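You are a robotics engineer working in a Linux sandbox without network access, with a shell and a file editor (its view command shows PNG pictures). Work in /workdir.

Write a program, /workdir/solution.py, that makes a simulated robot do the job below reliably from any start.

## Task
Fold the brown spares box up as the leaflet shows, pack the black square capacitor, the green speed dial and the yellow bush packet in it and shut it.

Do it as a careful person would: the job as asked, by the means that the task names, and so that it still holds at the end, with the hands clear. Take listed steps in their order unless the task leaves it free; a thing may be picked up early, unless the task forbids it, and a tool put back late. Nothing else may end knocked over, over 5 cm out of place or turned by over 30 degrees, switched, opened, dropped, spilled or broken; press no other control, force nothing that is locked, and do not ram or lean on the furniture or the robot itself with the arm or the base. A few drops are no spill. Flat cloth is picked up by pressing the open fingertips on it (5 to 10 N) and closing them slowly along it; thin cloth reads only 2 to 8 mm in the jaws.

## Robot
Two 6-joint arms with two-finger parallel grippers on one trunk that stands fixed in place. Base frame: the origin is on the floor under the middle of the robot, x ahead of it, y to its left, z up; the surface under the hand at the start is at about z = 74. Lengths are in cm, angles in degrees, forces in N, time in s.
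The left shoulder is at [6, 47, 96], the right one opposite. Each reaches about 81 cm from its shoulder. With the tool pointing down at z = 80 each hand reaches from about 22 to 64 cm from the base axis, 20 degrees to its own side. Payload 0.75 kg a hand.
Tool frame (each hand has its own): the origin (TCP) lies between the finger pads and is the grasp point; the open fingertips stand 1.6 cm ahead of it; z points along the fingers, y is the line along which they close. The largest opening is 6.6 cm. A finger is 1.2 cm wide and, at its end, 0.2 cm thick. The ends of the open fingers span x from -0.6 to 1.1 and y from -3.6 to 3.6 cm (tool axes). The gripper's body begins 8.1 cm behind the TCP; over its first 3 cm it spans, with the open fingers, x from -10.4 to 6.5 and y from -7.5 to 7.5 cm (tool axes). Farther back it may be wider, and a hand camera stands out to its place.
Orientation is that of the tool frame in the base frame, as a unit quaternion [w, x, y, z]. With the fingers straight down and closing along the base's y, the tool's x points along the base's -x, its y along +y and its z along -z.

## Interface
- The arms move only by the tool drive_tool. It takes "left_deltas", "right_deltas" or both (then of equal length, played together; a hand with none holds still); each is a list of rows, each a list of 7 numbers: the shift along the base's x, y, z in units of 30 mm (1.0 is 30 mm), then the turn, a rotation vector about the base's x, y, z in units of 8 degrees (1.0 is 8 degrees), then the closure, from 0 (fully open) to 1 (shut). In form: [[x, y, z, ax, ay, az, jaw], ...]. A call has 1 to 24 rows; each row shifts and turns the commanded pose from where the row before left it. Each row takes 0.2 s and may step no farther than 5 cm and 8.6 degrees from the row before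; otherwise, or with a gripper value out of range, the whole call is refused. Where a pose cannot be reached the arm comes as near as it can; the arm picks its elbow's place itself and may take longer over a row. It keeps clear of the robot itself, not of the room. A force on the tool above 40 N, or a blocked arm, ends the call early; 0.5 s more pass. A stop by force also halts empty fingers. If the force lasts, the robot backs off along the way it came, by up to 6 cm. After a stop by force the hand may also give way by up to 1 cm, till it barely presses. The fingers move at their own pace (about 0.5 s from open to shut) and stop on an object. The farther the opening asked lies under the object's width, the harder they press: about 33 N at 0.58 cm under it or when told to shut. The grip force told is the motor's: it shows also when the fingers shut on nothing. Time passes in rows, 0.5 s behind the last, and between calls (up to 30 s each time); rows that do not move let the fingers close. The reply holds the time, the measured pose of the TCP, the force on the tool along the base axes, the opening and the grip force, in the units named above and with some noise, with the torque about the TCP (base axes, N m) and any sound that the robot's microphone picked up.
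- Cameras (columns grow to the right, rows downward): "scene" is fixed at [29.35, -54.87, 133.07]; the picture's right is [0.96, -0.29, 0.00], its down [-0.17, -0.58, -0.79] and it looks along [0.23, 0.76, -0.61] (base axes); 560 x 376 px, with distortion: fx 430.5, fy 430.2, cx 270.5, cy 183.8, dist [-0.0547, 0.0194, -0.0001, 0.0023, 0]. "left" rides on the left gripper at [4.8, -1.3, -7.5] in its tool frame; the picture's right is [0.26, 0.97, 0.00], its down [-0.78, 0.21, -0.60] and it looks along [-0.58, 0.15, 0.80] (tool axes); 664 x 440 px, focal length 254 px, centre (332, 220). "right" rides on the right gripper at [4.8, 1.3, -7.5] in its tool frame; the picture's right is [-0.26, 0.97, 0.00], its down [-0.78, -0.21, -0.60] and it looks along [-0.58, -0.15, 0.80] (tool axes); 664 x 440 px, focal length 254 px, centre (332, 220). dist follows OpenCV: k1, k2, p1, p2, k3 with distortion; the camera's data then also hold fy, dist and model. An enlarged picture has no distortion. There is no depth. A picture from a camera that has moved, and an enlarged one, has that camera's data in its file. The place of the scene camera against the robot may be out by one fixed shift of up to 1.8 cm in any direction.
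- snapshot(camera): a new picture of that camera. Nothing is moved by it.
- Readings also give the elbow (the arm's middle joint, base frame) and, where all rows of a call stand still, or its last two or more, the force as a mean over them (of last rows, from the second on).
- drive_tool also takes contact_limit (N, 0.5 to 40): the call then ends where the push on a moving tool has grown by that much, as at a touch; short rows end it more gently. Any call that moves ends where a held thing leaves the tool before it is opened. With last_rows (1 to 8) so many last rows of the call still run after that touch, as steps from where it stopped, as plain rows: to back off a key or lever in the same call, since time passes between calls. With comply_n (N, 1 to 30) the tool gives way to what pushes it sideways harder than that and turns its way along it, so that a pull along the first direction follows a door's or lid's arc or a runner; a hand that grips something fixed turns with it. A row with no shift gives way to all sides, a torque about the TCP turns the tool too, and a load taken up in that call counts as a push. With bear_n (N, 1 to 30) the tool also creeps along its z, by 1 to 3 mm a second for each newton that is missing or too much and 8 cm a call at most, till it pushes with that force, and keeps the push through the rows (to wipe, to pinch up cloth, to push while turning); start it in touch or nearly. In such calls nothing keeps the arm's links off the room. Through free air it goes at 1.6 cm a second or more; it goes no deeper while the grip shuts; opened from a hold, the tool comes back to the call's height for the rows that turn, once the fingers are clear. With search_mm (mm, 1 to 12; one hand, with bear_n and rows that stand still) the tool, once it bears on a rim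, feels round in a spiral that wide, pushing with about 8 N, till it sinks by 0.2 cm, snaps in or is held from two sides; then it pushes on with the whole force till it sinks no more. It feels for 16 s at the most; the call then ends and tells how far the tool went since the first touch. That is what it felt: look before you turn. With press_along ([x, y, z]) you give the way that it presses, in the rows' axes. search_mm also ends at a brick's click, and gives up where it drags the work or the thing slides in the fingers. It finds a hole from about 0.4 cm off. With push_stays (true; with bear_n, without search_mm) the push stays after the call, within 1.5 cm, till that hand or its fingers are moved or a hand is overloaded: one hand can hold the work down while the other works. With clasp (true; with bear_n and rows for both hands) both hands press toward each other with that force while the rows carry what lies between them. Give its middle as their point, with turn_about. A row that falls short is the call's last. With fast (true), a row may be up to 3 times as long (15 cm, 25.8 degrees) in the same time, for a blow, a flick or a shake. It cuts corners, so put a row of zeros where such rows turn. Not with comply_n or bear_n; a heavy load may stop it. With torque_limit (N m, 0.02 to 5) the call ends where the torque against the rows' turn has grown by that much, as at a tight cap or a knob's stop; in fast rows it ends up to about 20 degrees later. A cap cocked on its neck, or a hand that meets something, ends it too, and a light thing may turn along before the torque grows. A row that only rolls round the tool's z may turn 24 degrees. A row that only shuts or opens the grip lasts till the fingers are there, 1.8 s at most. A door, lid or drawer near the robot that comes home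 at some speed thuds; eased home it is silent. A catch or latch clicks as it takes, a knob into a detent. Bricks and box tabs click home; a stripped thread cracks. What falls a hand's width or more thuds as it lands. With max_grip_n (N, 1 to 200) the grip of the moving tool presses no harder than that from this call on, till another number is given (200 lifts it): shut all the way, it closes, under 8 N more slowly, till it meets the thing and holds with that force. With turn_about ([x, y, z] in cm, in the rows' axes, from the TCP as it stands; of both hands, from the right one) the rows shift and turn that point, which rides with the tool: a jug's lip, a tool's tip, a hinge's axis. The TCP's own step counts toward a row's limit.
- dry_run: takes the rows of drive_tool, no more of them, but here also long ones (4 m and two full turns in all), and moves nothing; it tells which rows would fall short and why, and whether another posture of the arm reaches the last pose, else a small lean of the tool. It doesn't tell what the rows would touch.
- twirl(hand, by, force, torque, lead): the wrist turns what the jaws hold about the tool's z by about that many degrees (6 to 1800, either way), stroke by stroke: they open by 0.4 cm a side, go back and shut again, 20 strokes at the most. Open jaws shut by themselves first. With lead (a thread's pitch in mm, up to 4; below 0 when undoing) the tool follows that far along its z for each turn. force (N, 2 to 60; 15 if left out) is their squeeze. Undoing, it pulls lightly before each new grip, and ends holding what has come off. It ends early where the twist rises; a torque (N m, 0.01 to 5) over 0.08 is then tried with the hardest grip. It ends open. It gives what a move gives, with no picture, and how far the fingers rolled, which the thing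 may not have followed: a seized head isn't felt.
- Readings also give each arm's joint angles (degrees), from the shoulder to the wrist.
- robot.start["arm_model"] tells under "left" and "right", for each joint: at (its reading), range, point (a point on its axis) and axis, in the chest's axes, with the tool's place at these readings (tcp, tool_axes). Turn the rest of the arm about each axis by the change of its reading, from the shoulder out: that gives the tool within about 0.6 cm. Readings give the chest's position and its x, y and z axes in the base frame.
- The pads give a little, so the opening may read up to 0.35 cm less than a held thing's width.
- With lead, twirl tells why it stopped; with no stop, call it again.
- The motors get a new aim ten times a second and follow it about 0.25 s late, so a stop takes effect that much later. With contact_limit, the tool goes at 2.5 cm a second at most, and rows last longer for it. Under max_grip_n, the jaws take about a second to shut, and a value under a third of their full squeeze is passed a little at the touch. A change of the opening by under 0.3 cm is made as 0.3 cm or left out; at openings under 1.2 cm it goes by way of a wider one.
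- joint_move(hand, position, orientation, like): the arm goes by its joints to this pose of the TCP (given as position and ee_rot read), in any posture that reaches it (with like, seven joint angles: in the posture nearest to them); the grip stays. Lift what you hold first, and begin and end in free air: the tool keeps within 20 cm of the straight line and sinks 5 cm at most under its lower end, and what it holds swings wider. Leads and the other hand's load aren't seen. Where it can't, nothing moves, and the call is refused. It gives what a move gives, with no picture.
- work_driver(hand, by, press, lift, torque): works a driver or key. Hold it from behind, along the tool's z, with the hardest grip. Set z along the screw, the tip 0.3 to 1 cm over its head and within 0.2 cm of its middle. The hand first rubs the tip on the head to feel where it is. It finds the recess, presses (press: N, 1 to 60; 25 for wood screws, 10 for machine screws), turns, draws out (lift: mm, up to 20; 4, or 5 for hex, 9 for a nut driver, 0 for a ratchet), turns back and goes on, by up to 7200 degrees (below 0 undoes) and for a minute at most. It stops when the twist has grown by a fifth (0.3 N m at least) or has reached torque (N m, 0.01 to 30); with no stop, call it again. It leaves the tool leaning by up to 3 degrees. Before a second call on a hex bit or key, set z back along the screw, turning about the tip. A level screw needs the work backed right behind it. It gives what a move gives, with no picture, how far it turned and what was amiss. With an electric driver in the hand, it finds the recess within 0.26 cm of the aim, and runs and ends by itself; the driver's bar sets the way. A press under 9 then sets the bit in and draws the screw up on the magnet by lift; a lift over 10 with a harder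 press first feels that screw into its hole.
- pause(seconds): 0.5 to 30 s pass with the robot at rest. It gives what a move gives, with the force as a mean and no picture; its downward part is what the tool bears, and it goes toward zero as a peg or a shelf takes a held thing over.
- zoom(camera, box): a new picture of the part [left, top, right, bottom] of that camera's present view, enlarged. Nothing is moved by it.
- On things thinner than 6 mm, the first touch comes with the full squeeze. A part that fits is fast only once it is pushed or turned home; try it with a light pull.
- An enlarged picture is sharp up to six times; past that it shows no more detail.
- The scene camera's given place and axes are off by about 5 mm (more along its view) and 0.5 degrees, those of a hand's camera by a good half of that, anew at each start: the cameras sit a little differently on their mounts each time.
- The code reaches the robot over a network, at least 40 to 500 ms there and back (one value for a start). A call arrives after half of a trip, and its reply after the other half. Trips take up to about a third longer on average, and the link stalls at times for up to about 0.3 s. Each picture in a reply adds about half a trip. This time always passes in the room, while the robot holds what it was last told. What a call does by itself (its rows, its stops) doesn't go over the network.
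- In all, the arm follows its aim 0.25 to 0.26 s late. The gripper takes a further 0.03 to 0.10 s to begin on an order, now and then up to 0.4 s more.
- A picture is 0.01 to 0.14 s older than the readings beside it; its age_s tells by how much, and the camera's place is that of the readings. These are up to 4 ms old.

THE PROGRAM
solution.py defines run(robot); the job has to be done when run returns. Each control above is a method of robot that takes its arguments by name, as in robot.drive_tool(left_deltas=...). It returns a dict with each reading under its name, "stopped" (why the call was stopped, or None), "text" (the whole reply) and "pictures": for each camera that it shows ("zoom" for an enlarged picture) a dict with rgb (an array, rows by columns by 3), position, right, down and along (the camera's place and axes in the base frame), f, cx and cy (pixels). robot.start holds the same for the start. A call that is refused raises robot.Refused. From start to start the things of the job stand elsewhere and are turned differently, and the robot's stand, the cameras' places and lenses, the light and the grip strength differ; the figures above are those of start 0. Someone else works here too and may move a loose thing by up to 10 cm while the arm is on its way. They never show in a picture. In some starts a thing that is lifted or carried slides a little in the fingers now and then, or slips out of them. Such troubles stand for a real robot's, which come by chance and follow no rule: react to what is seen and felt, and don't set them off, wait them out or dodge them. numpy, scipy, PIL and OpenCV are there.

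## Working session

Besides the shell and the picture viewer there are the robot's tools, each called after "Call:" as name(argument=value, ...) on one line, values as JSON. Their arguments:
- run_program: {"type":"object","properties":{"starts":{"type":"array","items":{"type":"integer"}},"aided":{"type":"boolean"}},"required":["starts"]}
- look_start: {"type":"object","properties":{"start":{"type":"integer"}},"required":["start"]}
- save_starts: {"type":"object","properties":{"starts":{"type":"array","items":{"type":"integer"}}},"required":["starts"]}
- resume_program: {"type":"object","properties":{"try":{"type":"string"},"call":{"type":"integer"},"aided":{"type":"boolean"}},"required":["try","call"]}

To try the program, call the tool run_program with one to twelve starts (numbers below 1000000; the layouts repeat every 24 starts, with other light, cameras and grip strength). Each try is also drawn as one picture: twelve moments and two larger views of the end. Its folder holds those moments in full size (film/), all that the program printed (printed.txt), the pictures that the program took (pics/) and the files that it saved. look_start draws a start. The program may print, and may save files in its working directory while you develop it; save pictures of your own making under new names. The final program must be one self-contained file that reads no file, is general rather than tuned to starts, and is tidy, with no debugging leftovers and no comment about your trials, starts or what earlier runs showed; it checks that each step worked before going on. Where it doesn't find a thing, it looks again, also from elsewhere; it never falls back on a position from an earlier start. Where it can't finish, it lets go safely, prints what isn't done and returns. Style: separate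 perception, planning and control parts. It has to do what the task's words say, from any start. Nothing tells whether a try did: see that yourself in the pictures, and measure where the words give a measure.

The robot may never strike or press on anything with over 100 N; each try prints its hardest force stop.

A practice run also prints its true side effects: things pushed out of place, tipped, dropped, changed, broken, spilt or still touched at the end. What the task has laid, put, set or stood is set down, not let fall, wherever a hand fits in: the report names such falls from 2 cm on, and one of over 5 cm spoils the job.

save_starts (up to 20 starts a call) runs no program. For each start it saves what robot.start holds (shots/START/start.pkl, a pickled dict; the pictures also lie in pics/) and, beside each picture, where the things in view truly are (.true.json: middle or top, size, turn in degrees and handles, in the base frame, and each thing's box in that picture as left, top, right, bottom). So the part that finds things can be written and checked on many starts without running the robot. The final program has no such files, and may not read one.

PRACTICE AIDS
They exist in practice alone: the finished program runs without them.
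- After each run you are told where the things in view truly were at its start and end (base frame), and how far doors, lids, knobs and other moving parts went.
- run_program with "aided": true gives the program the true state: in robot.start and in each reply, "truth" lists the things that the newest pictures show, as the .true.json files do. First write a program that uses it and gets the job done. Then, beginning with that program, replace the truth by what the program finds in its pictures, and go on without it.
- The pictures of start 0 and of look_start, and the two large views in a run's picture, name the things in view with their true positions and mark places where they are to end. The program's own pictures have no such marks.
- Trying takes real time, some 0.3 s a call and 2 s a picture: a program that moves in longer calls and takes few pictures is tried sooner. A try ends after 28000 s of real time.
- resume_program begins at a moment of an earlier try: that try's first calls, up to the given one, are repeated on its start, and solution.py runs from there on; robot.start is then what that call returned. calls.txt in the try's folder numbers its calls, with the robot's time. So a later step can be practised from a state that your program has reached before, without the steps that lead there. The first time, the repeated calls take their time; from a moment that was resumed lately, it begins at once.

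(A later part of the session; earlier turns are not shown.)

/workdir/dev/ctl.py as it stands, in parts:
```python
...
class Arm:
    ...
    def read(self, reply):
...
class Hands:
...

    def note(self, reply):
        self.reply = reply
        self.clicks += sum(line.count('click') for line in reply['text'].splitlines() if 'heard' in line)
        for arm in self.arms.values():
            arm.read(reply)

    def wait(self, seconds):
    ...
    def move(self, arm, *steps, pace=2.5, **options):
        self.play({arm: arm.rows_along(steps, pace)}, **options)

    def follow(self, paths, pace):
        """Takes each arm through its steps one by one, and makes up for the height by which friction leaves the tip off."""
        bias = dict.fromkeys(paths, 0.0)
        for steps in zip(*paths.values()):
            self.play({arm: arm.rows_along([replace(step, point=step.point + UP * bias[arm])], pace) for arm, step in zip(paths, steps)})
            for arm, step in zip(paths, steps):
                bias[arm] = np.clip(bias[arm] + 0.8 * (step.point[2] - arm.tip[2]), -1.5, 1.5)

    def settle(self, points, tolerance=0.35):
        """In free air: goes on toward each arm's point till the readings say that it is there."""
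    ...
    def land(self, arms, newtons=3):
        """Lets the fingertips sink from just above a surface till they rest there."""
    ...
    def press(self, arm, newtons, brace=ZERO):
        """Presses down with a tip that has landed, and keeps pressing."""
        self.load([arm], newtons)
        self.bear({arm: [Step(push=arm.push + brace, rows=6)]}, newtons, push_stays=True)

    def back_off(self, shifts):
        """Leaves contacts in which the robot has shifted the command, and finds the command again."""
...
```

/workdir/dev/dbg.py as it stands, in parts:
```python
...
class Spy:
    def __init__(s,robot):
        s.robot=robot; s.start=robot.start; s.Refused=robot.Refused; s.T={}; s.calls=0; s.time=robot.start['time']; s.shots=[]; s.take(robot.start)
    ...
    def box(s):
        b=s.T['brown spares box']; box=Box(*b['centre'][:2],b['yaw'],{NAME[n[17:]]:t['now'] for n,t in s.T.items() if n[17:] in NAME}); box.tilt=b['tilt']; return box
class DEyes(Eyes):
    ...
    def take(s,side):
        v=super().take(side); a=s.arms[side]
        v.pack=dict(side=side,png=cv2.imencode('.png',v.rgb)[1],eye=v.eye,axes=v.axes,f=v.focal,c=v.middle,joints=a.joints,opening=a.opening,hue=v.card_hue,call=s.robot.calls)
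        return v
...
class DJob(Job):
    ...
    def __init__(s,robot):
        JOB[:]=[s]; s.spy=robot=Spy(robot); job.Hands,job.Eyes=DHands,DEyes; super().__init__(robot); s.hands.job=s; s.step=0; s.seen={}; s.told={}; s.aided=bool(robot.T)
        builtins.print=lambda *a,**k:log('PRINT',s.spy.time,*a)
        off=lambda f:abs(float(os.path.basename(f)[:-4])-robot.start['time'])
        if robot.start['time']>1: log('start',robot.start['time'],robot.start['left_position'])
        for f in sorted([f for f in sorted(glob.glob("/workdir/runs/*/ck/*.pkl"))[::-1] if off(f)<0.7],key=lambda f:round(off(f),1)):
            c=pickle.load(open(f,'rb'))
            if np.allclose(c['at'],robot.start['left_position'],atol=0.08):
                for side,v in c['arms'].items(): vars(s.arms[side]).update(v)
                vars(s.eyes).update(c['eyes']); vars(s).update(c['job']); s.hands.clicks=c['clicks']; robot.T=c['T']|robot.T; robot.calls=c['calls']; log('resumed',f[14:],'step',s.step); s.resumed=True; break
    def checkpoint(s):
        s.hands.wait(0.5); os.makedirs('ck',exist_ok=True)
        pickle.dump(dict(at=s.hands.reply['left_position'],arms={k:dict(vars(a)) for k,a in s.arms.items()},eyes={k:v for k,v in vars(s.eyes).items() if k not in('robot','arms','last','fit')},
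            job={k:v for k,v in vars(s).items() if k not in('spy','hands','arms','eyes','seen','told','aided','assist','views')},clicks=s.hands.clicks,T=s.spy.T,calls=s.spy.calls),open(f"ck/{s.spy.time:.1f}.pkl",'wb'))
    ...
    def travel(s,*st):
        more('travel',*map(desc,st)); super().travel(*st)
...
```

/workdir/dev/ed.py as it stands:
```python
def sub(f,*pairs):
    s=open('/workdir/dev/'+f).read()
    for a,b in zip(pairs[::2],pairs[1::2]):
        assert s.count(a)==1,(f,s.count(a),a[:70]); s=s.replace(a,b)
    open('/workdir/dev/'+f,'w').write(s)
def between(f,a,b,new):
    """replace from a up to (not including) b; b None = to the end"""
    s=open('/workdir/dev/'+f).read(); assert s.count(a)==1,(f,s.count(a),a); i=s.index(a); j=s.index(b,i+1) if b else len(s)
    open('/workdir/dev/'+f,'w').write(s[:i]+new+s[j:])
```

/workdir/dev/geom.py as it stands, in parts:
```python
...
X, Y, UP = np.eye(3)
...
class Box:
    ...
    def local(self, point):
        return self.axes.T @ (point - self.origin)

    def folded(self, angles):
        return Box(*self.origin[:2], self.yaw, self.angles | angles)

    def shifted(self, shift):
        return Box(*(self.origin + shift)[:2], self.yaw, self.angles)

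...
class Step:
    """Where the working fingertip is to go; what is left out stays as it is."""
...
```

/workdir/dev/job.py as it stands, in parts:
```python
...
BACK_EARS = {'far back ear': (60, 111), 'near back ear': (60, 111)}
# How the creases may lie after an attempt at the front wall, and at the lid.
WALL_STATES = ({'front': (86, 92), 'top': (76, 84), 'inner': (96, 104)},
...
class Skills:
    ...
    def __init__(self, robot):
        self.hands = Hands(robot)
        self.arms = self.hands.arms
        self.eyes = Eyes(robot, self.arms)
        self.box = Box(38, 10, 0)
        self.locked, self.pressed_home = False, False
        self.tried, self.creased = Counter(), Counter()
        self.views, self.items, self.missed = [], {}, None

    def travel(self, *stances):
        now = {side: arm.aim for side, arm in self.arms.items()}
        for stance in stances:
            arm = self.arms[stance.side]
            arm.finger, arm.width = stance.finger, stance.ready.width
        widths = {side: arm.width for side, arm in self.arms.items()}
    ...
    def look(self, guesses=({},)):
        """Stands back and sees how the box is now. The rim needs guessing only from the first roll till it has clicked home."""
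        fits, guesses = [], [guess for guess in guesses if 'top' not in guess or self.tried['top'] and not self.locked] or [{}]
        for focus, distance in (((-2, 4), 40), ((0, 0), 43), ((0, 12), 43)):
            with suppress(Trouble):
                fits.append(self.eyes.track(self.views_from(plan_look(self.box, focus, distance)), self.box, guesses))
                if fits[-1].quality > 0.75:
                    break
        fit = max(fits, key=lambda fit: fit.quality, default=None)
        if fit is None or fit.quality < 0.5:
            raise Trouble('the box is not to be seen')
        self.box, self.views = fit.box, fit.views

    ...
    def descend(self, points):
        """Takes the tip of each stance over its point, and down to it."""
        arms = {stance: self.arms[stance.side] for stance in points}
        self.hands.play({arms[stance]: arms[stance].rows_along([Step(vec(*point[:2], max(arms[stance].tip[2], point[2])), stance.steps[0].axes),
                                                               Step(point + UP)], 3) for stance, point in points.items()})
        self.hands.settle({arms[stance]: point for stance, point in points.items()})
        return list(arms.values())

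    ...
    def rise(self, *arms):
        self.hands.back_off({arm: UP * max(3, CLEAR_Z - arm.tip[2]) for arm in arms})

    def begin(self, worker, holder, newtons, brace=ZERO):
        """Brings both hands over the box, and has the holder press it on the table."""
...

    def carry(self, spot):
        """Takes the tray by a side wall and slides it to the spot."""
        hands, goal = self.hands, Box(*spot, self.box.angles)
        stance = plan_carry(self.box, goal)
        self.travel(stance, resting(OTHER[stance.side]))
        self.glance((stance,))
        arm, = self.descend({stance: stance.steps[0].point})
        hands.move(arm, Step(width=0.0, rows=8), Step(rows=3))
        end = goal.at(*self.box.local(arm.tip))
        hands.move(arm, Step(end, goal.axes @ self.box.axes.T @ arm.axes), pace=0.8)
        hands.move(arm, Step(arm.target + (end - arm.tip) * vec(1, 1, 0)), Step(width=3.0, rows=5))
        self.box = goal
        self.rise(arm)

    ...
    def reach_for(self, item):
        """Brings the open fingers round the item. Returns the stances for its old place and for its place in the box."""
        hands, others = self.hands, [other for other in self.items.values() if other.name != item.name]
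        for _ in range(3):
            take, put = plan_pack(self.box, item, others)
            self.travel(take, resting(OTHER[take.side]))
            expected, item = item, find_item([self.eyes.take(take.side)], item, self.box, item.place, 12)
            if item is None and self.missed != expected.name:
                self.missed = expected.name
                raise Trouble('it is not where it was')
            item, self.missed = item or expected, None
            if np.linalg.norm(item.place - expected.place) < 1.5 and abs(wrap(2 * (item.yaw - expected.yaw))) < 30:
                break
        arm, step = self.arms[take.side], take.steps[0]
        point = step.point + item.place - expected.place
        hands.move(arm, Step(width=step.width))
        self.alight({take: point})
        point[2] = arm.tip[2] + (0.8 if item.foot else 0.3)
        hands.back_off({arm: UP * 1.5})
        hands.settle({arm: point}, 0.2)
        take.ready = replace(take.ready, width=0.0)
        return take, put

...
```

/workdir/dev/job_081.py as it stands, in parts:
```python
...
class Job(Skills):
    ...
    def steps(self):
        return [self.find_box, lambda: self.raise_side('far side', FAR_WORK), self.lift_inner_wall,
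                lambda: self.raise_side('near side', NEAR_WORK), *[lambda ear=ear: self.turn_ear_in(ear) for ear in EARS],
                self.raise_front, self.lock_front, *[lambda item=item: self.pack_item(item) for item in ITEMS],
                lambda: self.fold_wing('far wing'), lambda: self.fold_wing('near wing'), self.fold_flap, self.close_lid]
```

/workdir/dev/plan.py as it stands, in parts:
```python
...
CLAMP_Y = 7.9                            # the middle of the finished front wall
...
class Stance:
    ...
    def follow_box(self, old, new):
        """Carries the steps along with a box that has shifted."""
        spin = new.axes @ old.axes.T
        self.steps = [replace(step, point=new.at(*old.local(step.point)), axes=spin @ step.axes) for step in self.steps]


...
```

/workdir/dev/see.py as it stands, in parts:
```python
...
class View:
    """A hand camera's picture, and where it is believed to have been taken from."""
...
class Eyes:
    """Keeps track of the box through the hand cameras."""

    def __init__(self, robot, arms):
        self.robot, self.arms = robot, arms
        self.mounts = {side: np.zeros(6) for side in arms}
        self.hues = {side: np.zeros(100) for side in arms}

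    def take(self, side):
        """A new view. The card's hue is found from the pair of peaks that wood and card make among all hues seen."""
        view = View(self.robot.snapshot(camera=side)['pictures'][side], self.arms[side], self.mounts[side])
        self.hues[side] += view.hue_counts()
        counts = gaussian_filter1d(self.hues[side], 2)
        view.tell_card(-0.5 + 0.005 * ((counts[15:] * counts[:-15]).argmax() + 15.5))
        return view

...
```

```bash
cd /workdir/dev; grep -n "heard" -B14 -A14 ../runs/094_start129/more.txt | cut -c1-170; grep -n "def roll" -A36 job.py | sed -n 5,12p; grep -c heard ../runs/094_start129/log.txt; grep -h heard ../runs/08[3-7]*/log.txt ../runs/093*/log.txt | sed 's/TXT [0-9.]* //' | sort | uniq -c
```

```text
119-  547 822.1 r[-4 -8.2 1.4] F[-4 -8 2.] w2.5  inner=102
120-  548 824.3 r[-4.1 -7.9 1 ] F[ 5 9 -1.] w0.8  top=77 inner=104 box=(41.8,8.4,-1)
121-  549 826.1 l[ 6.1 -10  5.4] F[-9 4 28.] w0.0 b26 inner=103 back=-1 box=(41.8,8.3,-1) tilt=1
122-  550 828.0 r[-3.9 -8.4 1.4] F[ -5 -10  3.] w2.6  top=78 inner=101 box=(41.8,8.4,-1)
123-  551 830.2 r[-3.9 -7.8 1.3] F[5 9 0.] w0.8  inner=102 box=(42.1,8.5,-3)
124-  552 832.2 r[-3.9 -8.2 1.5] F[-4 -8 2.] w2.5  inner=101 box=(42.1,8.5,-2)
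125-  553 834.4 r[-4 -7.8 1.1] F[ 4 9 -0.] w0.8  inner=102 back=0 box=(42.1,8.4,-2) tilt=0
126-  554 836.1 l[ 6.3 -10.1  5.4] F[-9 5 32.] w0.0 b28 back=-1 tilt=1
127-  555 838.1 r[-4 -8.4 1.4] F[ -4 -11  3.] w2.6  top=79 inner=100 box=(42.1,8.3,-2)
128-  556 840.3 r[-4 -8 1.] F[ 5 9 -0.] w0.8  inner=102 back=0 box=(42.1,8.2,-2) tilt=0
129-  557 842.3 r[-3.9 -8.4 1.4] F[ -4 -10  2.] w2.6  inner=100 back=-1 box=(42.2,8.3,-2)
130-  558 844.5 r[-3.9 -7.8 1.2] F[ 5 10 -0.] w0.8  inner=102 box=(42.3,8.4,-3) tilt=1
131-  559 846.0 r[-3.8 -8.3 1.4] F[ -5 -10  3.] w3.1  inner=100 tilt=0
132-  560 848.2 r[-3.8 -8.1 8.4] F[ 0 -0 -2.] w3.0  tilt=1
133:TXT 849.8 ['heard: click, click']
134-  561 849.8 l[ 6.1 -9.9 5.7] F[ 5 -4 -4.] w0.0  top=81 inner=98 back=0 box=(42.2,8.5,-3) tilt=0
135-  562 851.4 l[ 6 -9.8 9.4] F[ 3 -2 -3.] w0.0  
136-  563 852.6 l[ 6.3 -3.2 12.9] F[ 5 -3 -2.] w0.0  
137-travel l tilt28 az-119 x[-0.9  0.4  0.1] f0 e3.3 r tilt23 az83 x[-0.9 -0.3 -0.2] f0 e2.1
138-  564 856.7 l[ 1.2 16.6 30.4] F[-0 -1 -2.] w6.6 r[-7 -7.3 29.3] F[3 5 1.] w6.6  
139-L 861s c568 q0.96/238 (42.0,8.4,-3) front=90 top=81(-5) inner=98(-4) fs=89 ffe=90(-7) 
140-> nudge far side 97
141-travel l tilt29 az-108 x[-0.   0.9 -0.5] f0 e1.6 r tilt23 az76 x[0.2 0.9 0.4] f0 e1.2
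142-  569 864.8 l[9.8 4.5 8.8] F[-6 3 1.] w0.0 r[-2.2 -0.4 9.3] F[-4 -7 -1.] w0.0  
143-G 865s c571 q0.85/55 (42.0,8.4,-3) top=81(-5) inner=98(-4) ffe=90(-7) 
144-  572 866.5 r[-2.4 -0.2 2.3] F[1 2 1.] w0.0  
145-  573 867.4 r[-2.3 -0.1 1.3] F[-1 0 2.] w0.0  
146-  574 868.2 r[-2.1 -0.2 1 ] F[-4 -6 1.] w0.0  
147-  575 869.8 r[-2.1 -0.1 0.3] F[-4 -7 7.] w0.0 b3 box=(42.3,8.7,-3)
237-        planned, clicks = self.box, hands.clicks
238-        clicked = lambda: hands.clicks >= clicks + 2
239-        arm, held = self.begin(worker, holder, 15)
240-        self.descend({worker: worker.steps[0].point})
241-        self.tried['top'] += 1
242-        try:
243-            hands.follow({arm: worker.steps[1:]}, 0.5)
244-            arm.finger = -arm.finger
1
     51 ['heard: click, click']
```

```bash
cd /workdir/dev; python - <<'E'
from ed import *
sub('job.py',"""        self.eyes = Eyes(robot, self.arms)
""","""        self.eyes = Eyes(self.hands.snapshot, self.arms)
""","""        self.locked, self.pressed_home = False, False
        self.tried, self.creased = Counter(), Counter()
        self.views, self.items, self.missed = [], {}, None
""","""        self.tried, self.creased = Counter(), Counter()
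        self.views, self.items, self.missed, self.pressed_home = [], {}, None, False

    @property
    def locked(self):
        \"\"\"Whether both tabs of the front wall have clicked home.\"\"\"
        return self.hands.clicks >= 2
""")
between('job.py',"        planned, clicks = self.box, hands.clicks\n","    def carry(self, spot):","""        planned, unlocked = self.box, lambda _: not self.locked
        arm, held = self.begin(worker, holder, 15)
        self.descend({worker: worker.steps[0].point})
        self.tried['top'] += 1
        hands.follow({arm: worker.steps[1:]}, 0.5)
        arm.finger = -arm.finger
        hands.move(arm, Step(width=0.0, rows=8), Step(rows=4))
        self.rise(held)
        drawn = self.box.axes @ Y * (self.box.local(arm.tip)[1] + CLAMP_Y)
        self.box = self.box.shifted(drawn).folded({'front': 90, 'top': 70, 'inner': 110})
        presser.follow_box(planned, self.box)
        self.travel(presser)
        hands.settle({held: presser.steps[0].point + UP * 1.2})
        hands.land([held])
        hands.move(arm, Step(width=0.0, rows=2), max_grip_n=5)
        for newtons in takewhile(unlocked, (20, 23, 26, 28)):
            hands.press(held, newtons)
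            for _ in takewhile(unlocked, range(2)):
                hands.move(arm, Step(width=2.5, rows=4), Step(rows=3), max_grip_n=200)
                hands.move(arm, Step(width=0.0, rows=4), Step(rows=4))
        hands.move(arm, Step(width=3.0, rows=5), max_grip_n=200)
        self.rise(arm)
        hands.back_off({held: UP * 4})
        hands.move(held, Step(presser.ready.point))

""")
sub('job.py',"""        fits, guesses = [], [guess for guess in guesses if 'top' not in guess or self.tried['top'] and not self.locked] or [{}]
""","""        fits, guesses = [], [guess for guess in guesses if 'top' not in guess or self.tried['top'] and not self.locked] or [{}]
        if self.locked:
            self.box = self.box.folded(LOCKED_WALL)
""","""# How the creases may lie""","""LOCKED_WALL = {'front': 90, 'top': 81, 'inner': 99, 'near front ear': 90, 'far front ear': 90}
# How the creases may lie""")
sub('ctl.py',"""    def note(self, reply):
        self.reply = reply
        self.clicks += sum(line.count('click') for line in reply['text'].splitlines() if 'heard' in line)
        for arm in self.arms.values():
            arm.read(reply)
""","""    def listen(self, reply):
        self.clicks += sum(line.count('click') for line in reply['text'].splitlines() if 'heard' in line)
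        return reply

    def note(self, reply):
        self.reply = self.listen(reply)
        for arm in self.arms.values():
            arm.read(reply)

    def snapshot(self, side):
        return self.listen(self.robot.snapshot(camera=side))['pictures'][side]
""")
sub('see.py',"""    def __init__(self, robot, arms):
        self.robot, self.arms = robot, arms
""","""    def __init__(self, snapshot, arms):
        self.snapshot, self.arms = snapshot, arms
""","View(self.robot.snapshot(camera=side)['pictures'][side], self.arms","View(self.snapshot(side), self.arms")
sub('dbg.py',"call=s.robot.calls)","call=JOB[0].spy.calls)","not in('robot','arms','last','fit')","not in('robot','snapshot','arms','last','fit')","vars(s).update(c['job']);","c['job'].pop('locked',0); vars(s).update(c['job']);")
E
echo 99 > last; python -c "import dbg"; for d in ../runs/093*; do echo $(basename $d) $(grep -c "" $d/log.txt) $(grep "^> " $d/log.txt | awk '{print $2}' | sort | uniq -c | awk '{printf "%s:%s ",$2,$1}'); done
```

```text
093_start120 74 carry:2 drag:2 fold:6 fold_ear:4 lift_lid:1 nudge:3 pack:3 press_lid:1 pull:1 roll:1 shut:1
093_start124 70 carry:2 drag:3 fold:6 fold_ear:5 lift_lid:1 nudge:3 pack:3 press_lid:1 pull:1 roll:1 shut:1
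093_start129 62 drag:10 fold:3 fold_ear:4 nudge:9 pull:1
093_start130 74 carry:2 drag:2 fold:6 fold_ear:5 lift_lid:1 nudge:4 pack:4 press_lid:1 pull:1 roll:1 shut:1
093_start131 67 carry:2 drag:2 fold:6 fold_ear:4 lift_lid:1 nudge:3 pack:3 press_lid:1 pull:1 roll:1 shut:1
093_start132 80 carry:3 drag:2 fold:6 fold_ear:4 lift_lid:1 nudge:3 pack:5 press_lid:1 pull:1 roll:1 shut:1
093_start133 69 carry:2 drag:2 fold:6 fold_ear:4 lift_lid:1 nudge:4 pack:3 press_lid:1 pull:1 roll:1 shut:1
093_start135 76 carry:2 drag:1 fold:6 fold_ear:4 lift_lid:1 nudge:3 pack:3 press_lid:1 pull:1 roll:1 shut:1
093_start136 67 carry:2 drag:2 fold:6 fold_ear:4 lift_lid:1 nudge:3 pack:4 press_lid:1 pull:1 roll:1 shut:1
093_start137 66 carry:2 drag:2 fold:6 fold_ear:4 lift_lid:1 nudge:3 pack:3 press_lid:1 pull:1 roll:1 shut:1
093_start138 73 carry:2 drag:2 fold:6 fold_ear:4 lift_lid:1 nudge:4 pack:3 press_lid:1 pull:1 roll:1 shut:1
093_start139 83 carry:3 drag:2 fold:7 fold_ear:4 lift_lid:1 nudge:3 pack:4 press_lid:2 pull:1 roll:1 shut:2
```

```bash
cd /workdir/dev; for s in 130 132 136 139; do ./S 093_start$s 130 | sed -n '/heard/,/fold far wing/p' | sed 's/front=[^ ]* //; s/top=[^ ]* //; s/inner=[^ ]* //' | cut -c1-120 | tail -n +3; echo; done; ./S 093_start139 150 | grep -A4 "fold far wing" | cut -c1-140
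```

```text
> carry L 875s c576 q0.97/239 (34.2,-2.9,0) 
> pack black square capacitor   item black [64.3 26.2][-0.1  0.4  3.7]
L 917s c606 q0.98/235 (34.2,-2.9,0) ns=91(-8) 
> pack green speed dial   item green [61.7 10.8][ 0.2  0.1 -1. ]
L 946s c626 q0.97/233 (34.2,-2.9,0) ns=91(-8) 
> pack green speed dial   item green [64.2 10.9][ 0.   0.1 -3. ]
L 998s c657 q0.97/216 (33.8,-2.8,1) 
> pack yellow bush packet   item yellow [63.1 -1.9][ 0.1 -0.1  0.6]
L 1042s c688 q0.98/240 (33.9,-2.7,1) ns=91(-7) 
> fold far wing 170 1 > carry [39.8 -5.5 -4. ] L 1065s c701 q0.95/220 (39.4,-5.3,-4) 

> carry L 874s c534 q0.93/240 (34.2,-3.0,0) ns=91(+4) 
> pack black square capacitor   item black [53.7 21.1][ 0.2 -0.1 -1.3]
L 920s c561 q0.97/232 (34.2,-2.9,0) 
> pack green speed dial   item green [58.6  0.3][  0.2  -0.4 -10. ]
L 955s c584 q0.95/236 (34.2,-2.9,0) fs=89(+4) 
> pack green speed dial   item green [58.3  0.4][ 0.2 -0.4 -6. ]
L 1000s c615 q0.96/239 (34.2,-2.9,0) 
> pack yellow bush packet   item yellow None
PRINT 1006.5 While trying to pack the yellow bush packet: it is not where it was
L 1021s c626 q0.96/235 (34.2,-2.9,0) ns=91(+4) 
> pack yellow bush packet   item yellow [60.  26.5][ 0.2 -0.2 -0.4]
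L 1068s c657 q0.95/234 (34.2,-2.9,0) 
> fold far wing 170 1 > carry [39.8 -5.5 -4. ] L 1092s c670 q0.96/208 (39.6,-5.7,-3) 

> carry L 870s c529 q0.96/242 (35.0,-2.9,1) 
> pack black square capacitor   item black [61.9 28.2][-0.  -0.1 -1.6]
L 918s c560 q0.96/242 (34.9,-2.8,1) 
> pack green speed dial   item green [62.5  6.4][ 0.1 -0.   1. ]
L 953s c582 q0.96/246 (34.9,-2.8,1) 
> pack green speed dial   item green [64.9  4.9][ 0.2 -0.  -5. ]
L 1003s c613 q0.98/243 (35.0,-2.8,1) 
> pack yellow bush packet   item yellow [58.6 -1.5][0.3 0.6 0.6]
L 1048s c643 q0.98/239 (35.0,-2.8,1) 
> fold far wing 170 1 > carry [39.8 -5.5 -4. ] L 1072s c656 q0.93/227 (39.4,-5.3,-3) 

> carry L 852s c551 q0.93/240 (33.8,-2.7,0) ns=91(-6) 
> pack black square capacitor   item black [61.6 16.6][ 0.1 -0.3  1.6]
L 894s c581 q0.97/214 (33.8,-2.7,0) 
> pack green speed dial   item green [ 55.6 -13.2][0.1 0.1 1. ]
L 935s c610 q0.93/221 (33.8,-2.7,0) 
> pack yellow bush packet   item yellow [62.7  8.2][ 0.1 -0.1 -1.8]
L 967s c633 q0.97/216 (33.8,-2.7,0) 
> pack yellow bush packet   item yellow [62.5  8.5][-0.  -0.1 -0.1]
L 1017s c665 q0.86/218 (33.5,-2.9,0) 
> fold far wing 170 1 > carry [39.8 -5.5 -4. ] L 1051s c692 q0.88/225 (39.5,-5.2,-3) 

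> fold far wing 170 1 > carry [39.8 -5.5 -4. ] L 1051s c692 q0.88/225 (39.5,-5.2,-3) front=90(+4) inner=100(-4) 
L 1151s c768 q0.95/239 (41.7,-3.7,3) inner=100(-4) fw=0(+3) 
> fold far wing 170 1 > carry [39.8 -5.5 -4. ] L 1170s c781 q0.91/227 (39.4,-5.2,-4) front=90(+4) inner=100(-4) 
L 1261s c847 q0.93/230 (40.7,-4.4,0) inner=100(-4) fw=96(+9) 
> fold near wing 170 1 L 1402s c938 q0.93/236 (40.9,-4.2,-2) inner=100(-5) nw=95 fw=96(+9) 
> fold flap 128 L 1462s c982 q0.96/237 (41.1,-3.1,-2) flap=71 nbe=90 fbe=90(+3) fw=96(+9) 
> lift_lid L 1516s c1012 q0.90/226 (41.2,-3.0,-3) back=23 flap=72(+14) nbe=90(+8) fs=89(+4) fbe=90(+3) fw=96(+9) MISS
```

```bash
cd /workdir/dev; f(){ awk -v a=$2 -v b=$3 '/^> pack/{n++} n==a' ../runs/093_start$1/more.txt | grep -v "^  item\|^STEP" | head -$3 | cut -c1-150; echo; }; f 130 2 16; f 132 2 18; f 136 2 17; f 139 3 18
```

```text
> pack green speed dial
travel l tilt40 az0 x[-0.8  0.  -0.6] f0 e1.0 r tilt10 az30 x[-0.9 -0.5 -0.2] f0 e4.0
  607 920.4 l[21.6 13.6 9.7] F[-3 4 1.] w6.6 r[ -1.9 -26.7 25.6] F[3 2 0.] w6.6  
  609 921.4 l[21.6 13.6 9.7] F[-4 4 1.] w6.6  
  610 923.3 l[28 13.7 2.1] F[-1 1 2.] w6.6  
  611 924.1 l[28 13.7 1.3] F[-2 2 2.] w6.6  
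  612 925.7 l[28 13.7 0.2] F[-7 5 8.] w6.6 b3 
  613 927.2 l[28 13.7 0.2] F[-7 4 6.] w6.6 b3 
  614 928.4 l[27.8 13.8 0.7] F[ 7 -5 -4.] w6.6  
  615 929.6 l[27.8 13.9 1.9] F[ 4 -4 -3.] w6.6  
  616 930.4 l[28 13.6 2 ] F[-5 4 1.] w6.6  
  617 931.3 l[27.8 13.6 1.1] F[ 1 -2 1.] w6.6  
  618 935.6 l[27.5 13.8 0.7] F[-2 2 3.] w0.1  green=(29.9,13.7,0.9)t0
  619 937.8 l[27.8 13.6 9.1] F[ 1 -1 -2.] w0.1  
  620 939.8 l[27.8 13.4 9.5] F[ 0 0 -2.] w1.5  
  621 941.2 l[27.9 13.4 12.1] F[ 1 -0 -3.] w1.5  

> pack green speed dial
travel l tilt47 az-60 x[-0.3  0.6 -0.7] f0 e0.7 r tilt10 az30 x[-0.9 -0.5 -0.2] f0 e4.0
  562 923.5 l[20.6 9.1 9.7] F[ 1 -0 1.] w6.6 r[ -1.4 -27  25.4] F[4 2 0.] w6.6  
  564 924.8 l[20.6 9.1 9.7] F[ 1 -1 1.] w6.6  
  565 926.7 l[24.4 2.7 1.9] F[-5 3 1.] w6.6  
  566 927.6 l[24.4 2.8 0.9] F[-6 3 2.] w6.6  
  567 928.5 l[24.7 2.6 1.5] F[-3 2 -0.] w6.6  
  568 930.2 l[24.9 2.5 1.3] F[-5 3 3.] w6.6 b3 
  569 931.9 l[25.2 2.5 0.6] F[-5 4 5.] w6.6 b3 
  570 933.6 l[25.2 2.4 0.6] F[-5 4 6.] w6.6 b3 
  571 935.0 l[25.1 2.6 0.6] F[ 8 -6 -2.] w6.6  
  572 936.4 l[24.8 2.7 1.1] F[ 6 -5 -5.] w6.6  
  573 937.7 l[24.8 2.7 2.8] F[ 7 -3 -4.] w6.6  
  574 938.6 l[24.8 2.7 2.4] F[1 0 0.] w6.6  
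  575 939.5 l[24.6 2.9 1.3] F[-1 1 2.] w6.6  
  576 943.0 l[24.5 2.9 1.1] F[1 0 3.] w3.7  green=(24.0,3.6,0.9)t0
TXT 945.4 ['stopped in row 3 (left hand): the held thing left the tool; the commanded pose is now the measured one']
  577 945.4 l[24.2 2.9 2.9] F[ 3 -2 -1.] w0.0  green=(23.9,3.7,0.9)t0

> pack green speed dial
travel l tilt40 az-30 x[-0.7  0.4 -0.6] f0 e0.8 r tilt10 az30 x[-0.9 -0.5 -0.2] f0 e4.0
  561 921.6 l[22.4 11.6 9.6] F[ 1 -0 2.] w6.6 r[ -2.5 -27.1 25.5] F[3 1 1.] w6.6  
  563 922.9 l[22.4 11.6 9.6] F[ 1 -0 2.] w6.6  
  564 924.8 l[27.9 8.8 1.8] F[-6 6 1.] w6.6  
  565 925.7 l[27.9 8.8 0.9] F[-5 4 2.] w6.6  
  566 926.6 l[27.9 8.6 0.9] F[-6 5 2.] w6.6  
  567 928.4 l[28  8.6 0.1] F[-10  7  6.] w6.6 b3 
  568 930.1 l[28  8.5 0.1] F[-7 6 6.] w6.6 b3 
  569 931.4 l[27.8 8.7 0.3] F[ 7 -6 -3.] w6.6  
  570 932.8 l[27.8 8.6 1.8] F[ 8 -4 -4.] w6.6  
  571 933.7 l[28.1 8.5 1.8] F[-6 5 2.] w6.6  
  572 934.6 l[28.1 8.6 1 ] F[ 1 -1 1.] w6.6  
  573 935.6 l[27.9 8.7 0.7] F[ 5 -4 -2.] w6.6  
  574 941.1 l[27.7 8.6 0.6] F[-0 -0 -1.] w0.0  green=(29.9,7.2,0.9)t0
  575 943.4 l[27.8 8.6 8.9] F[ 0 -1 -2.] w0.0  
  576 945.6 l[27.8 8.4 9.3] F[-1 1 -3.] w1.5  

> pack yellow bush packet
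travel l tilt40 az-19 x[-0.7  0.2 -0.6] f0 e1.0 r tilt10 az30 x[-0.9 -0.5 -0.2] f0 e4.0
  611 938.6 l[23.2 12.8 9.5] F[-4 3 1.] w6.6 r[ -1.2 -27.1 25.6] F[3 2 0.] w6.6  
  613 939.5 l[23.3 12.8 9.4] F[-4 4 1.] w6.6  
  614 941.3 l[29.3 10.9 1.9] F[-4 3 2.] w6.6  
  615 942.3 l[29.4 10.9 1.2] F[-1 1 2.] w6.6  
  616 943.9 l[29.3 10.9 0.2] F[-7 5 7.] w6.6 b3 
  617 945.5 l[29.4 10.9 0.2] F[-5 3 5.] w6.6 b3 
  618 946.7 l[29.1 11.2 0.3] F[ 6 -5 -4.] w6.6  
  619 947.9 l[29.1 11.2 1.9] F[ 6 -6 -3.] w6.6  
  620 948.7 l[29.4 10.9 1.4] F[-6 3 2.] w6.6  
  621 949.5 l[29.3 10.7 0.6] F[ 1 -1 1.] w6.6  
  622 950.3 l[29.2 10.8 0.4] F[ 5 -4 -2.] w6.6  
  623 953.5 l[29.2 10.9 0.4] F[ 2 -1 0.] w5.2  yellow=(28.9,11.2,1.0)t0
TXT 956.1 ['stopped in row 7 (left hand): the held thing left the tool; the commanded pose is now the measured one']
  624 956.1 l[29.3 10.8 6.7] F[ 2 -3 0.] w2.7  yellow=(28.7,11.3,0.9)t0
travel l tilt10 az-39 x[-0.8  0.6 -0.2] f0 e0.6
  625 959.0 l[-4 -1.4 10.8] F[ 3 -6 -1.] w0.0  
```

```bash
cd /workdir/dev; python - <<'E'
from ed import *
sub('job.py',"(0.8 if item.foot else 0.3)","(1.1 if item.foot else 0.3)")
E
cat ../solution.py
```

```text
import sys; sys.path.insert(0,'/workdir/dev')
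from dbg import *
def run(robot):
    DJob(robot).go()
```

Call:
run_program(starts=[129,140,141,142,143,144,145,146,147,148,149,150], aided=true)

```text
start 129: the program ran to its end; ended at 1494 s after 993 calls; force stops 0; side effects: none; picture: runs/095_start129/film.png
truly, at the start (base frame, cm): brown spares box middle [41.0, 11.5, 74.1], turned 18.0 degrees; black square capacitor middle [57.9, 25.3, 74.9], turned -60.0 degrees; brown spares box inside top [41.0, 11.6, 74.3], turned 18.0 degrees; green speed dial middle [62.0, 13.5, 74.9], turned 118.0 degrees; yellow bush packet middle [59.8, -6.4, 74.9], turned 172.0 degrees; brown spares box right lid wing middle [43.5, 34.9, 74.1], turned to 0.0 degrees (shut 90.0, open 0.0); brown spares box right back ear middle [47.9, 25.1, 74.1], turned to 0.0 degrees (shut 90.0, open 0.0); brown spares box lid middle [34.4, 31.5, 74.1], turned to 0.0 degrees (shut 90.0, open 0.0); long spacer middle [36.8, 56.5, 78.6], turned 90.0 degrees; brown spares box lid flap middle [31.3, 40.9, 74.1], turned to 0.0 degrees (shut 90.0, open 0.0); brown spares box left front ear middle [34.2, -2.1, 74.1], turned to -0.0 degrees (shut 90.0, open 0.0); brown spares box back wall middle [37.6, 21.7, 74.1], turned to -0.0 degrees (shut 90.0, open 0.0); brown spares box left side middle [30.8, 8.1, 74.1], turned to -0.0 degrees (shut 90.0, open 0.0); long spacer middle [36.8, 61.5, 78.6], turned 90.0 degrees; small round capacitor middle [49.8, 60.5, 76.0], turned -90.0 degrees; brass thumb nut middle [31.8, 56.5, 75.5], turned 90.0 degrees
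truly, at the end (base frame, cm): brown spares box middle [40.8, -5.4, 74.1], turned -2.0 degrees; brown spares box wall top middle [40.6, -13.2, 79.5], turned to 80.8 degrees (shut 90.0, open 0.0); brown spares box lid middle [40.8, -4.7, 79.4], turned to 92.7 degrees (shut 90.0, open 0.0); brown spares box lid flap middle [40.6, -12.4, 77.1], turned to 87.0 degrees (shut 90.0, open 0.0); brown spares box inner wall middle [40.6, -12.9, 76.9], turned to 98.3 degrees (shut 90.0, open 0.0); brown spares box left lid wing middle [33.2, -4.8, 77.3], turned to 93.4 degrees (shut 90.0, open 0.0); brown spares box front wall middle [40.6, -13.6, 76.8], turned to 89.5 degrees (shut 90.0, open 0.0); brown spares box left side middle [32.7, -5.2, 76.8], turned to 91.4 degrees (shut 90.0, open 0.0); brown spares box back wall middle [41.0, 2.9, 76.8], turned to 87.7 degrees (shut 90.0, open 0.0); brown spares box right side middle [49.0, -5.6, 76.8], turned to 89.7 degrees (shut 90.0, open 0.0); small folded blue t-shirt middle [40.0, -32.0, 77.1], turned -89.0 degrees; small folded grey t-shirt middle [40.3, -31.6, 75.0], turned -91.0 degrees; leaflet middle [77.7, 14.0, 87.3], turned -90.0 degrees
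truly, parts that move: brown spares box right lid wing turns from 90 (shut) to 0 (open) degrees: 0 at the start, 0 to 172 on the way, 94.8 at the end; brown spares box right back ear turns from 90 (shut) to 0 (open) degrees: 0 at the start, -28.7 to 154.1 on the way, 89.5 at the end; brown spares box lid turns from 90 (shut) to 0 (open) degrees: 0 at the start, -0.4 to 94.7 on the way, 92.7 at the end; brown spares box lid flap turns from 90 (shut) to 0 (open) degrees: 0 at the start, 0 to 139.5 on the way, 87 at the end; brown spares box left front ear turns from 90 (shut) to 0 (open) degrees: -0 at the start, -56.2 to 153.4 on the way, 89.6 at the end; brown spares box back wall turns from 90 (shut) to 0 (open) degrees: -0 at the start, -1.3 to 90.5 on the way, 87.7 at the end; brown spares box left side turns from 90 (shut) to 0 (open) degrees: -0 at the start, -0 to 154.1 on the way, 91.4 at the end; brown spares box front wall turns from 90 (shut) to 0 (open) degrees: -0 at the start, -0 to 90.5 on the way, 89.5 at the end

start 140: the program ran to its end; ended at 1583 s after 881 calls; force stops 0; side effects: none; picture: runs/095_start140/film.png
truly, at the start (base frame, cm): brown spares box middle [32.2, 10.9, 74.1], turned -4.0 degrees; black square capacitor middle [59.7, 26.1, 74.9], turned -129.0 degrees; brown spares box inside top [32.2, 11.0, 74.3], turned -4.0 degrees; green speed dial middle [59.6, 6.0, 74.9], turned 142.0 degrees; yellow bush packet middle [53.8, 14.3, 74.9], turned 174.0 degrees; brown spares box lid middle [33.8, 31.9, 74.1], turned to 0.0 degrees (shut 90.0, open 0.0); brown spares box wall top middle [31.2, -2.9, 74.1], turned to -0.0 degrees (shut 90.0, open 0.0); brown spares box inner wall middle [31.0,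 -5.8, 74.1], turned to -0.0 degrees (shut 90.0, open 0.0); brown spares box right lid wing middle [43.6, 31.5, 74.1], turned to 0.0 degrees (shut 90.0, open 0.0); brown spares box front wall middle [31.4, 0.1, 74.1], turned to -0.0 degrees (shut 90.0, open 0.0); brown spares box lid flap middle [34.6, 41.7, 74.1], turned to 0.0 degrees (shut 90.0, open 0.0); brown spares box left lid wing middle [24.1, 33.0, 74.1], turned to 0.0 degrees (shut 90.0, open 0.0); brown spares box left front ear middle [20.7, 1.0, 74.1], turned to -0.0 degrees (shut 90.0, open 0.0); brown spares box back wall middle [33.0, 21.7, 74.1], turned to -0.0 degrees (shut 90.0, open 0.0); brown spares box right back ear middle [43.8, 20.8, 74.1], turned to 0.0 degrees (shut 90.0, open 0.0); brown spares box right front ear middle [42.2, -0.7, 74.1], turned to -0.0 degrees (shut 90.0, open 0.0)
truly, at the end (base frame, cm): brown spares box inside top [40.6, -4.8, 74.3], turned -1.0 degrees; brown spares box wall top middle [40.4, -12.9, 79.5], turned to 79.8 degrees (shut 90.0, open 0.0); brown spares box lid middle [40.6, -4.3, 79.1], turned to 94.7 degrees (shut 90.0, open 0.0); brown spares box inner wall middle [40.4, -12.5, 77.0], turned to 99.3 degrees (shut 90.0, open 0.0); brown spares box front wall middle [40.4, -13.2, 76.8], turned to 89.6 degrees (shut 90.0, open 0.0); brown spares box left lid wing middle [33.1, -4.4, 77.1], turned to 96.2 degrees (shut 90.0, open 0.0); brown spares box lid flap middle [40.4, -12.0, 76.6], turned to 85.1 degrees (shut 90.0, open 0.0); brown spares box left side middle [32.5, -4.9, 76.8], turned to 91.4 degrees (shut 90.0, open 0.0); brown spares box back wall middle [40.7, 3.2, 76.8], turned to 87.8 degrees (shut 90.0, open 0.0); brown spares box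 right side middle [48.7, -5.2, 76.8], turned to 89.7 degrees (shut 90.0, open 0.0); small folded blue t-shirt middle [40.0, -32.0, 77.1], turned -89.0 degrees; small folded grey t-shirt middle [40.3, -31.6, 75.0], turned -91.0 degrees; leaflet middle [77.7, 14.0, 87.3], turned -90.0 degrees
truly, parts that move: brown spares box lid turns from 90 (shut) to 0 (open) degrees: 0 at the start, -0.4 to 94.7 on the way, 94.7 at the end; brown spares box wall top turns from 90 (shut) to 0 (open) degrees: -0 at the start, -2.5 to 80.1 on the way, 79.8 at the end; brown spares box inner wall turns from 90 (shut) to 0 (open) degrees: -0 at the start, -0 to 135.9 on the way, 99.3 at the end; brown spares box right lid wing turns from 90 (shut) to 0 (open) degrees: 0 at the start, 0 to 172 on the way, 96.1 at the end; brown spares box front wall turns from 90 (shut) to 0 (open) degrees: -0 at the start, -0 to 90.5 on the way, 89.6 at the end; brown spares box lid flap turns from 90 (shut) to 0 (open) degrees: 0 at the start, 0 to 133.6 on the way, 85.1 at the end; brown spares box left lid wing turns from 90 (shut) to 0 (open) degrees: 0 at the start, 0 to 172 on the way, 96.2 at the end; brown spares box left front ear turns from 90 (shut) to 0 (open) degrees: -0 at the start, -46.1 to 151.9 on the way, 89.6 at the end

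start 141: the program ran to its end; ended at 1459 s after 931 calls; force stops 0; side effects: none; picture: runs/095_start141/film.png
truly, at the start (base frame, cm): brown spares box middle [37.9, 3.1, 74.1], turned 11.0 degrees; black square capacitor middle [51.4, 30.8, 74.9], turned 41.0 degrees; brown spares box inside top [37.9, 3.2, 74.3], turned 11.0 degrees; green speed dial middle [63.8, 12.0, 74.9], turned 0.0 degrees; yellow bush packet middle [57.7, -1.6, 74.9], turned 59.0 degrees; brown spares box right lid wing middle [43.4, 26.0, 74.1], turned to 0.0 degrees (shut 90.0, open 0.0); brown spares box lid middle [33.9, 23.8, 74.1], turned to 0.0 degrees (shut 90.0, open 0.0); brown spares box right back ear middle [46.5, 15.7, 74.1], turned to 0.0 degrees (shut 90.0, open 0.0); brown spares box back wall middle [35.9, 13.7, 74.1], turned to -0.0 degrees (shut 90.0, open 0.0); brown spares box lid flap middle [32.0, 33.5, 74.1], turned to 0.0 degrees (shut 90.0, open 0.0); brown spares box left lid wing middle [24.3, 22.3, 74.1], turned to 0.0 degrees (shut 90.0, open 0.0); brown spares box left back ear middle [25.3, 11.6, 74.1], turned to 0.0 degrees (shut 90.0, open 0.0); brown spares box right side middle [48.5, 5.1, 74.1], turned to -0.0 degrees (shut 90.0, open 0.0); brown spares box left front ear middle [29.4, -9.5, 74.1], turned to -0.0 degrees (shut 90.0, open 0.0); brown spares box left side middle [27.3, 1.0, 74.1], turned to -0.0 degrees (shut 90.0, open 0.0); brown spares box front wall middle [40.0, -7.6, 74.1], turned to -0.0 degrees (shut 90.0, open 0.0)
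truly, at the end (base frame, cm): brown spares box middle [36.6, -6.7, 74.1], turned -6.0 degrees; brown spares box inside top [36.7, -6.5, 74.3], turned -6.0 degrees; brown spares box wall top middle [35.8, -14.5, 79.5], turned to 79.9 degrees (shut 90.0, open 0.0); brown spares box lid middle [36.7, -6.0, 79.1], turned to 94.1 degrees (shut 90.0, open 0.0); brown spares box inner wall middle [35.9, -14.1, 77.0], turned to 99.2 degrees (shut 90.0, open 0.0); brown spares box front wall middle [35.8, -14.8, 76.8], turned to 89.6 degrees (shut 90.0, open 0.0); brown spares box lid flap middle [35.9, -13.7, 76.6], turned to 85.8 degrees (shut 90.0, open 0.0); brown spares box left lid wing middle [29.2, -5.5, 77.1], turned to 95.1 degrees (shut 90.0, open 0.0); brown spares box left side middle [28.6, -5.9, 76.8], turned to 91.4 degrees (shut 90.0, open 0.0); brown spares box back wall middle [37.5, 1.5, 76.8], turned to 88.3 degrees (shut 90.0, open 0.0); brown spares box right side middle [44.8, -7.5, 76.8], turned to 89.6 degrees (shut 90.0, open 0.0); small folded blue t-shirt middle [40.0, -32.0, 77.1], turned -89.0 degrees; small folded grey t-shirt middle [40.3, -31.6, 75.0], turned -91.0 degrees; leaflet middle [77.7, 14.0, 87.3], turned -90.0 degrees
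truly, parts that move: brown spares box right lid wing turns from 90 (shut) to 0 (open) degrees: 0 at the start, 0 to 172 on the way, 96.7 at the end; brown spares box lid turns from 90 (shut) to 0 (open) degrees: 0 at the start, -0.4 to 94.1 on the way, 94.1 at the end; brown spares box right back ear turns from 90 (shut) to 0 (open) degrees: 0 at the start, -27.9 to 154.5 on the way, 89.5 at the end; brown spares box back wall turns from 90 (shut) to 0 (open) degrees: -0 at the start, -1.4 to 90.5 on the way, 88.3 at the end; brown spares box lid flap turns from 90 (shut) to 0 (open) degrees: 0 at the start, 0 to 140.8 on the way, 85.8 at the end; brown spares box left lid wing turns from 90 (shut) to 0 (open) degrees: 0 at the start, 0 to 172 on the way, 95.1 at the end; brown spares box left back ear turns from 90 (shut) to 0 (open) degrees: 0 at the start, -36 to 149.9 on the way, 89.6 at the end; brown spares box right side turns from 90 (shut) to 0 (open) degrees: -0 at the start, -0 to 146.5 on the way, 89.6 at the end

start 142: the program ran to its end; ended at 1544 s after 1015 calls; force stops 0; side effects: none; picture: runs/095_start142/film.png
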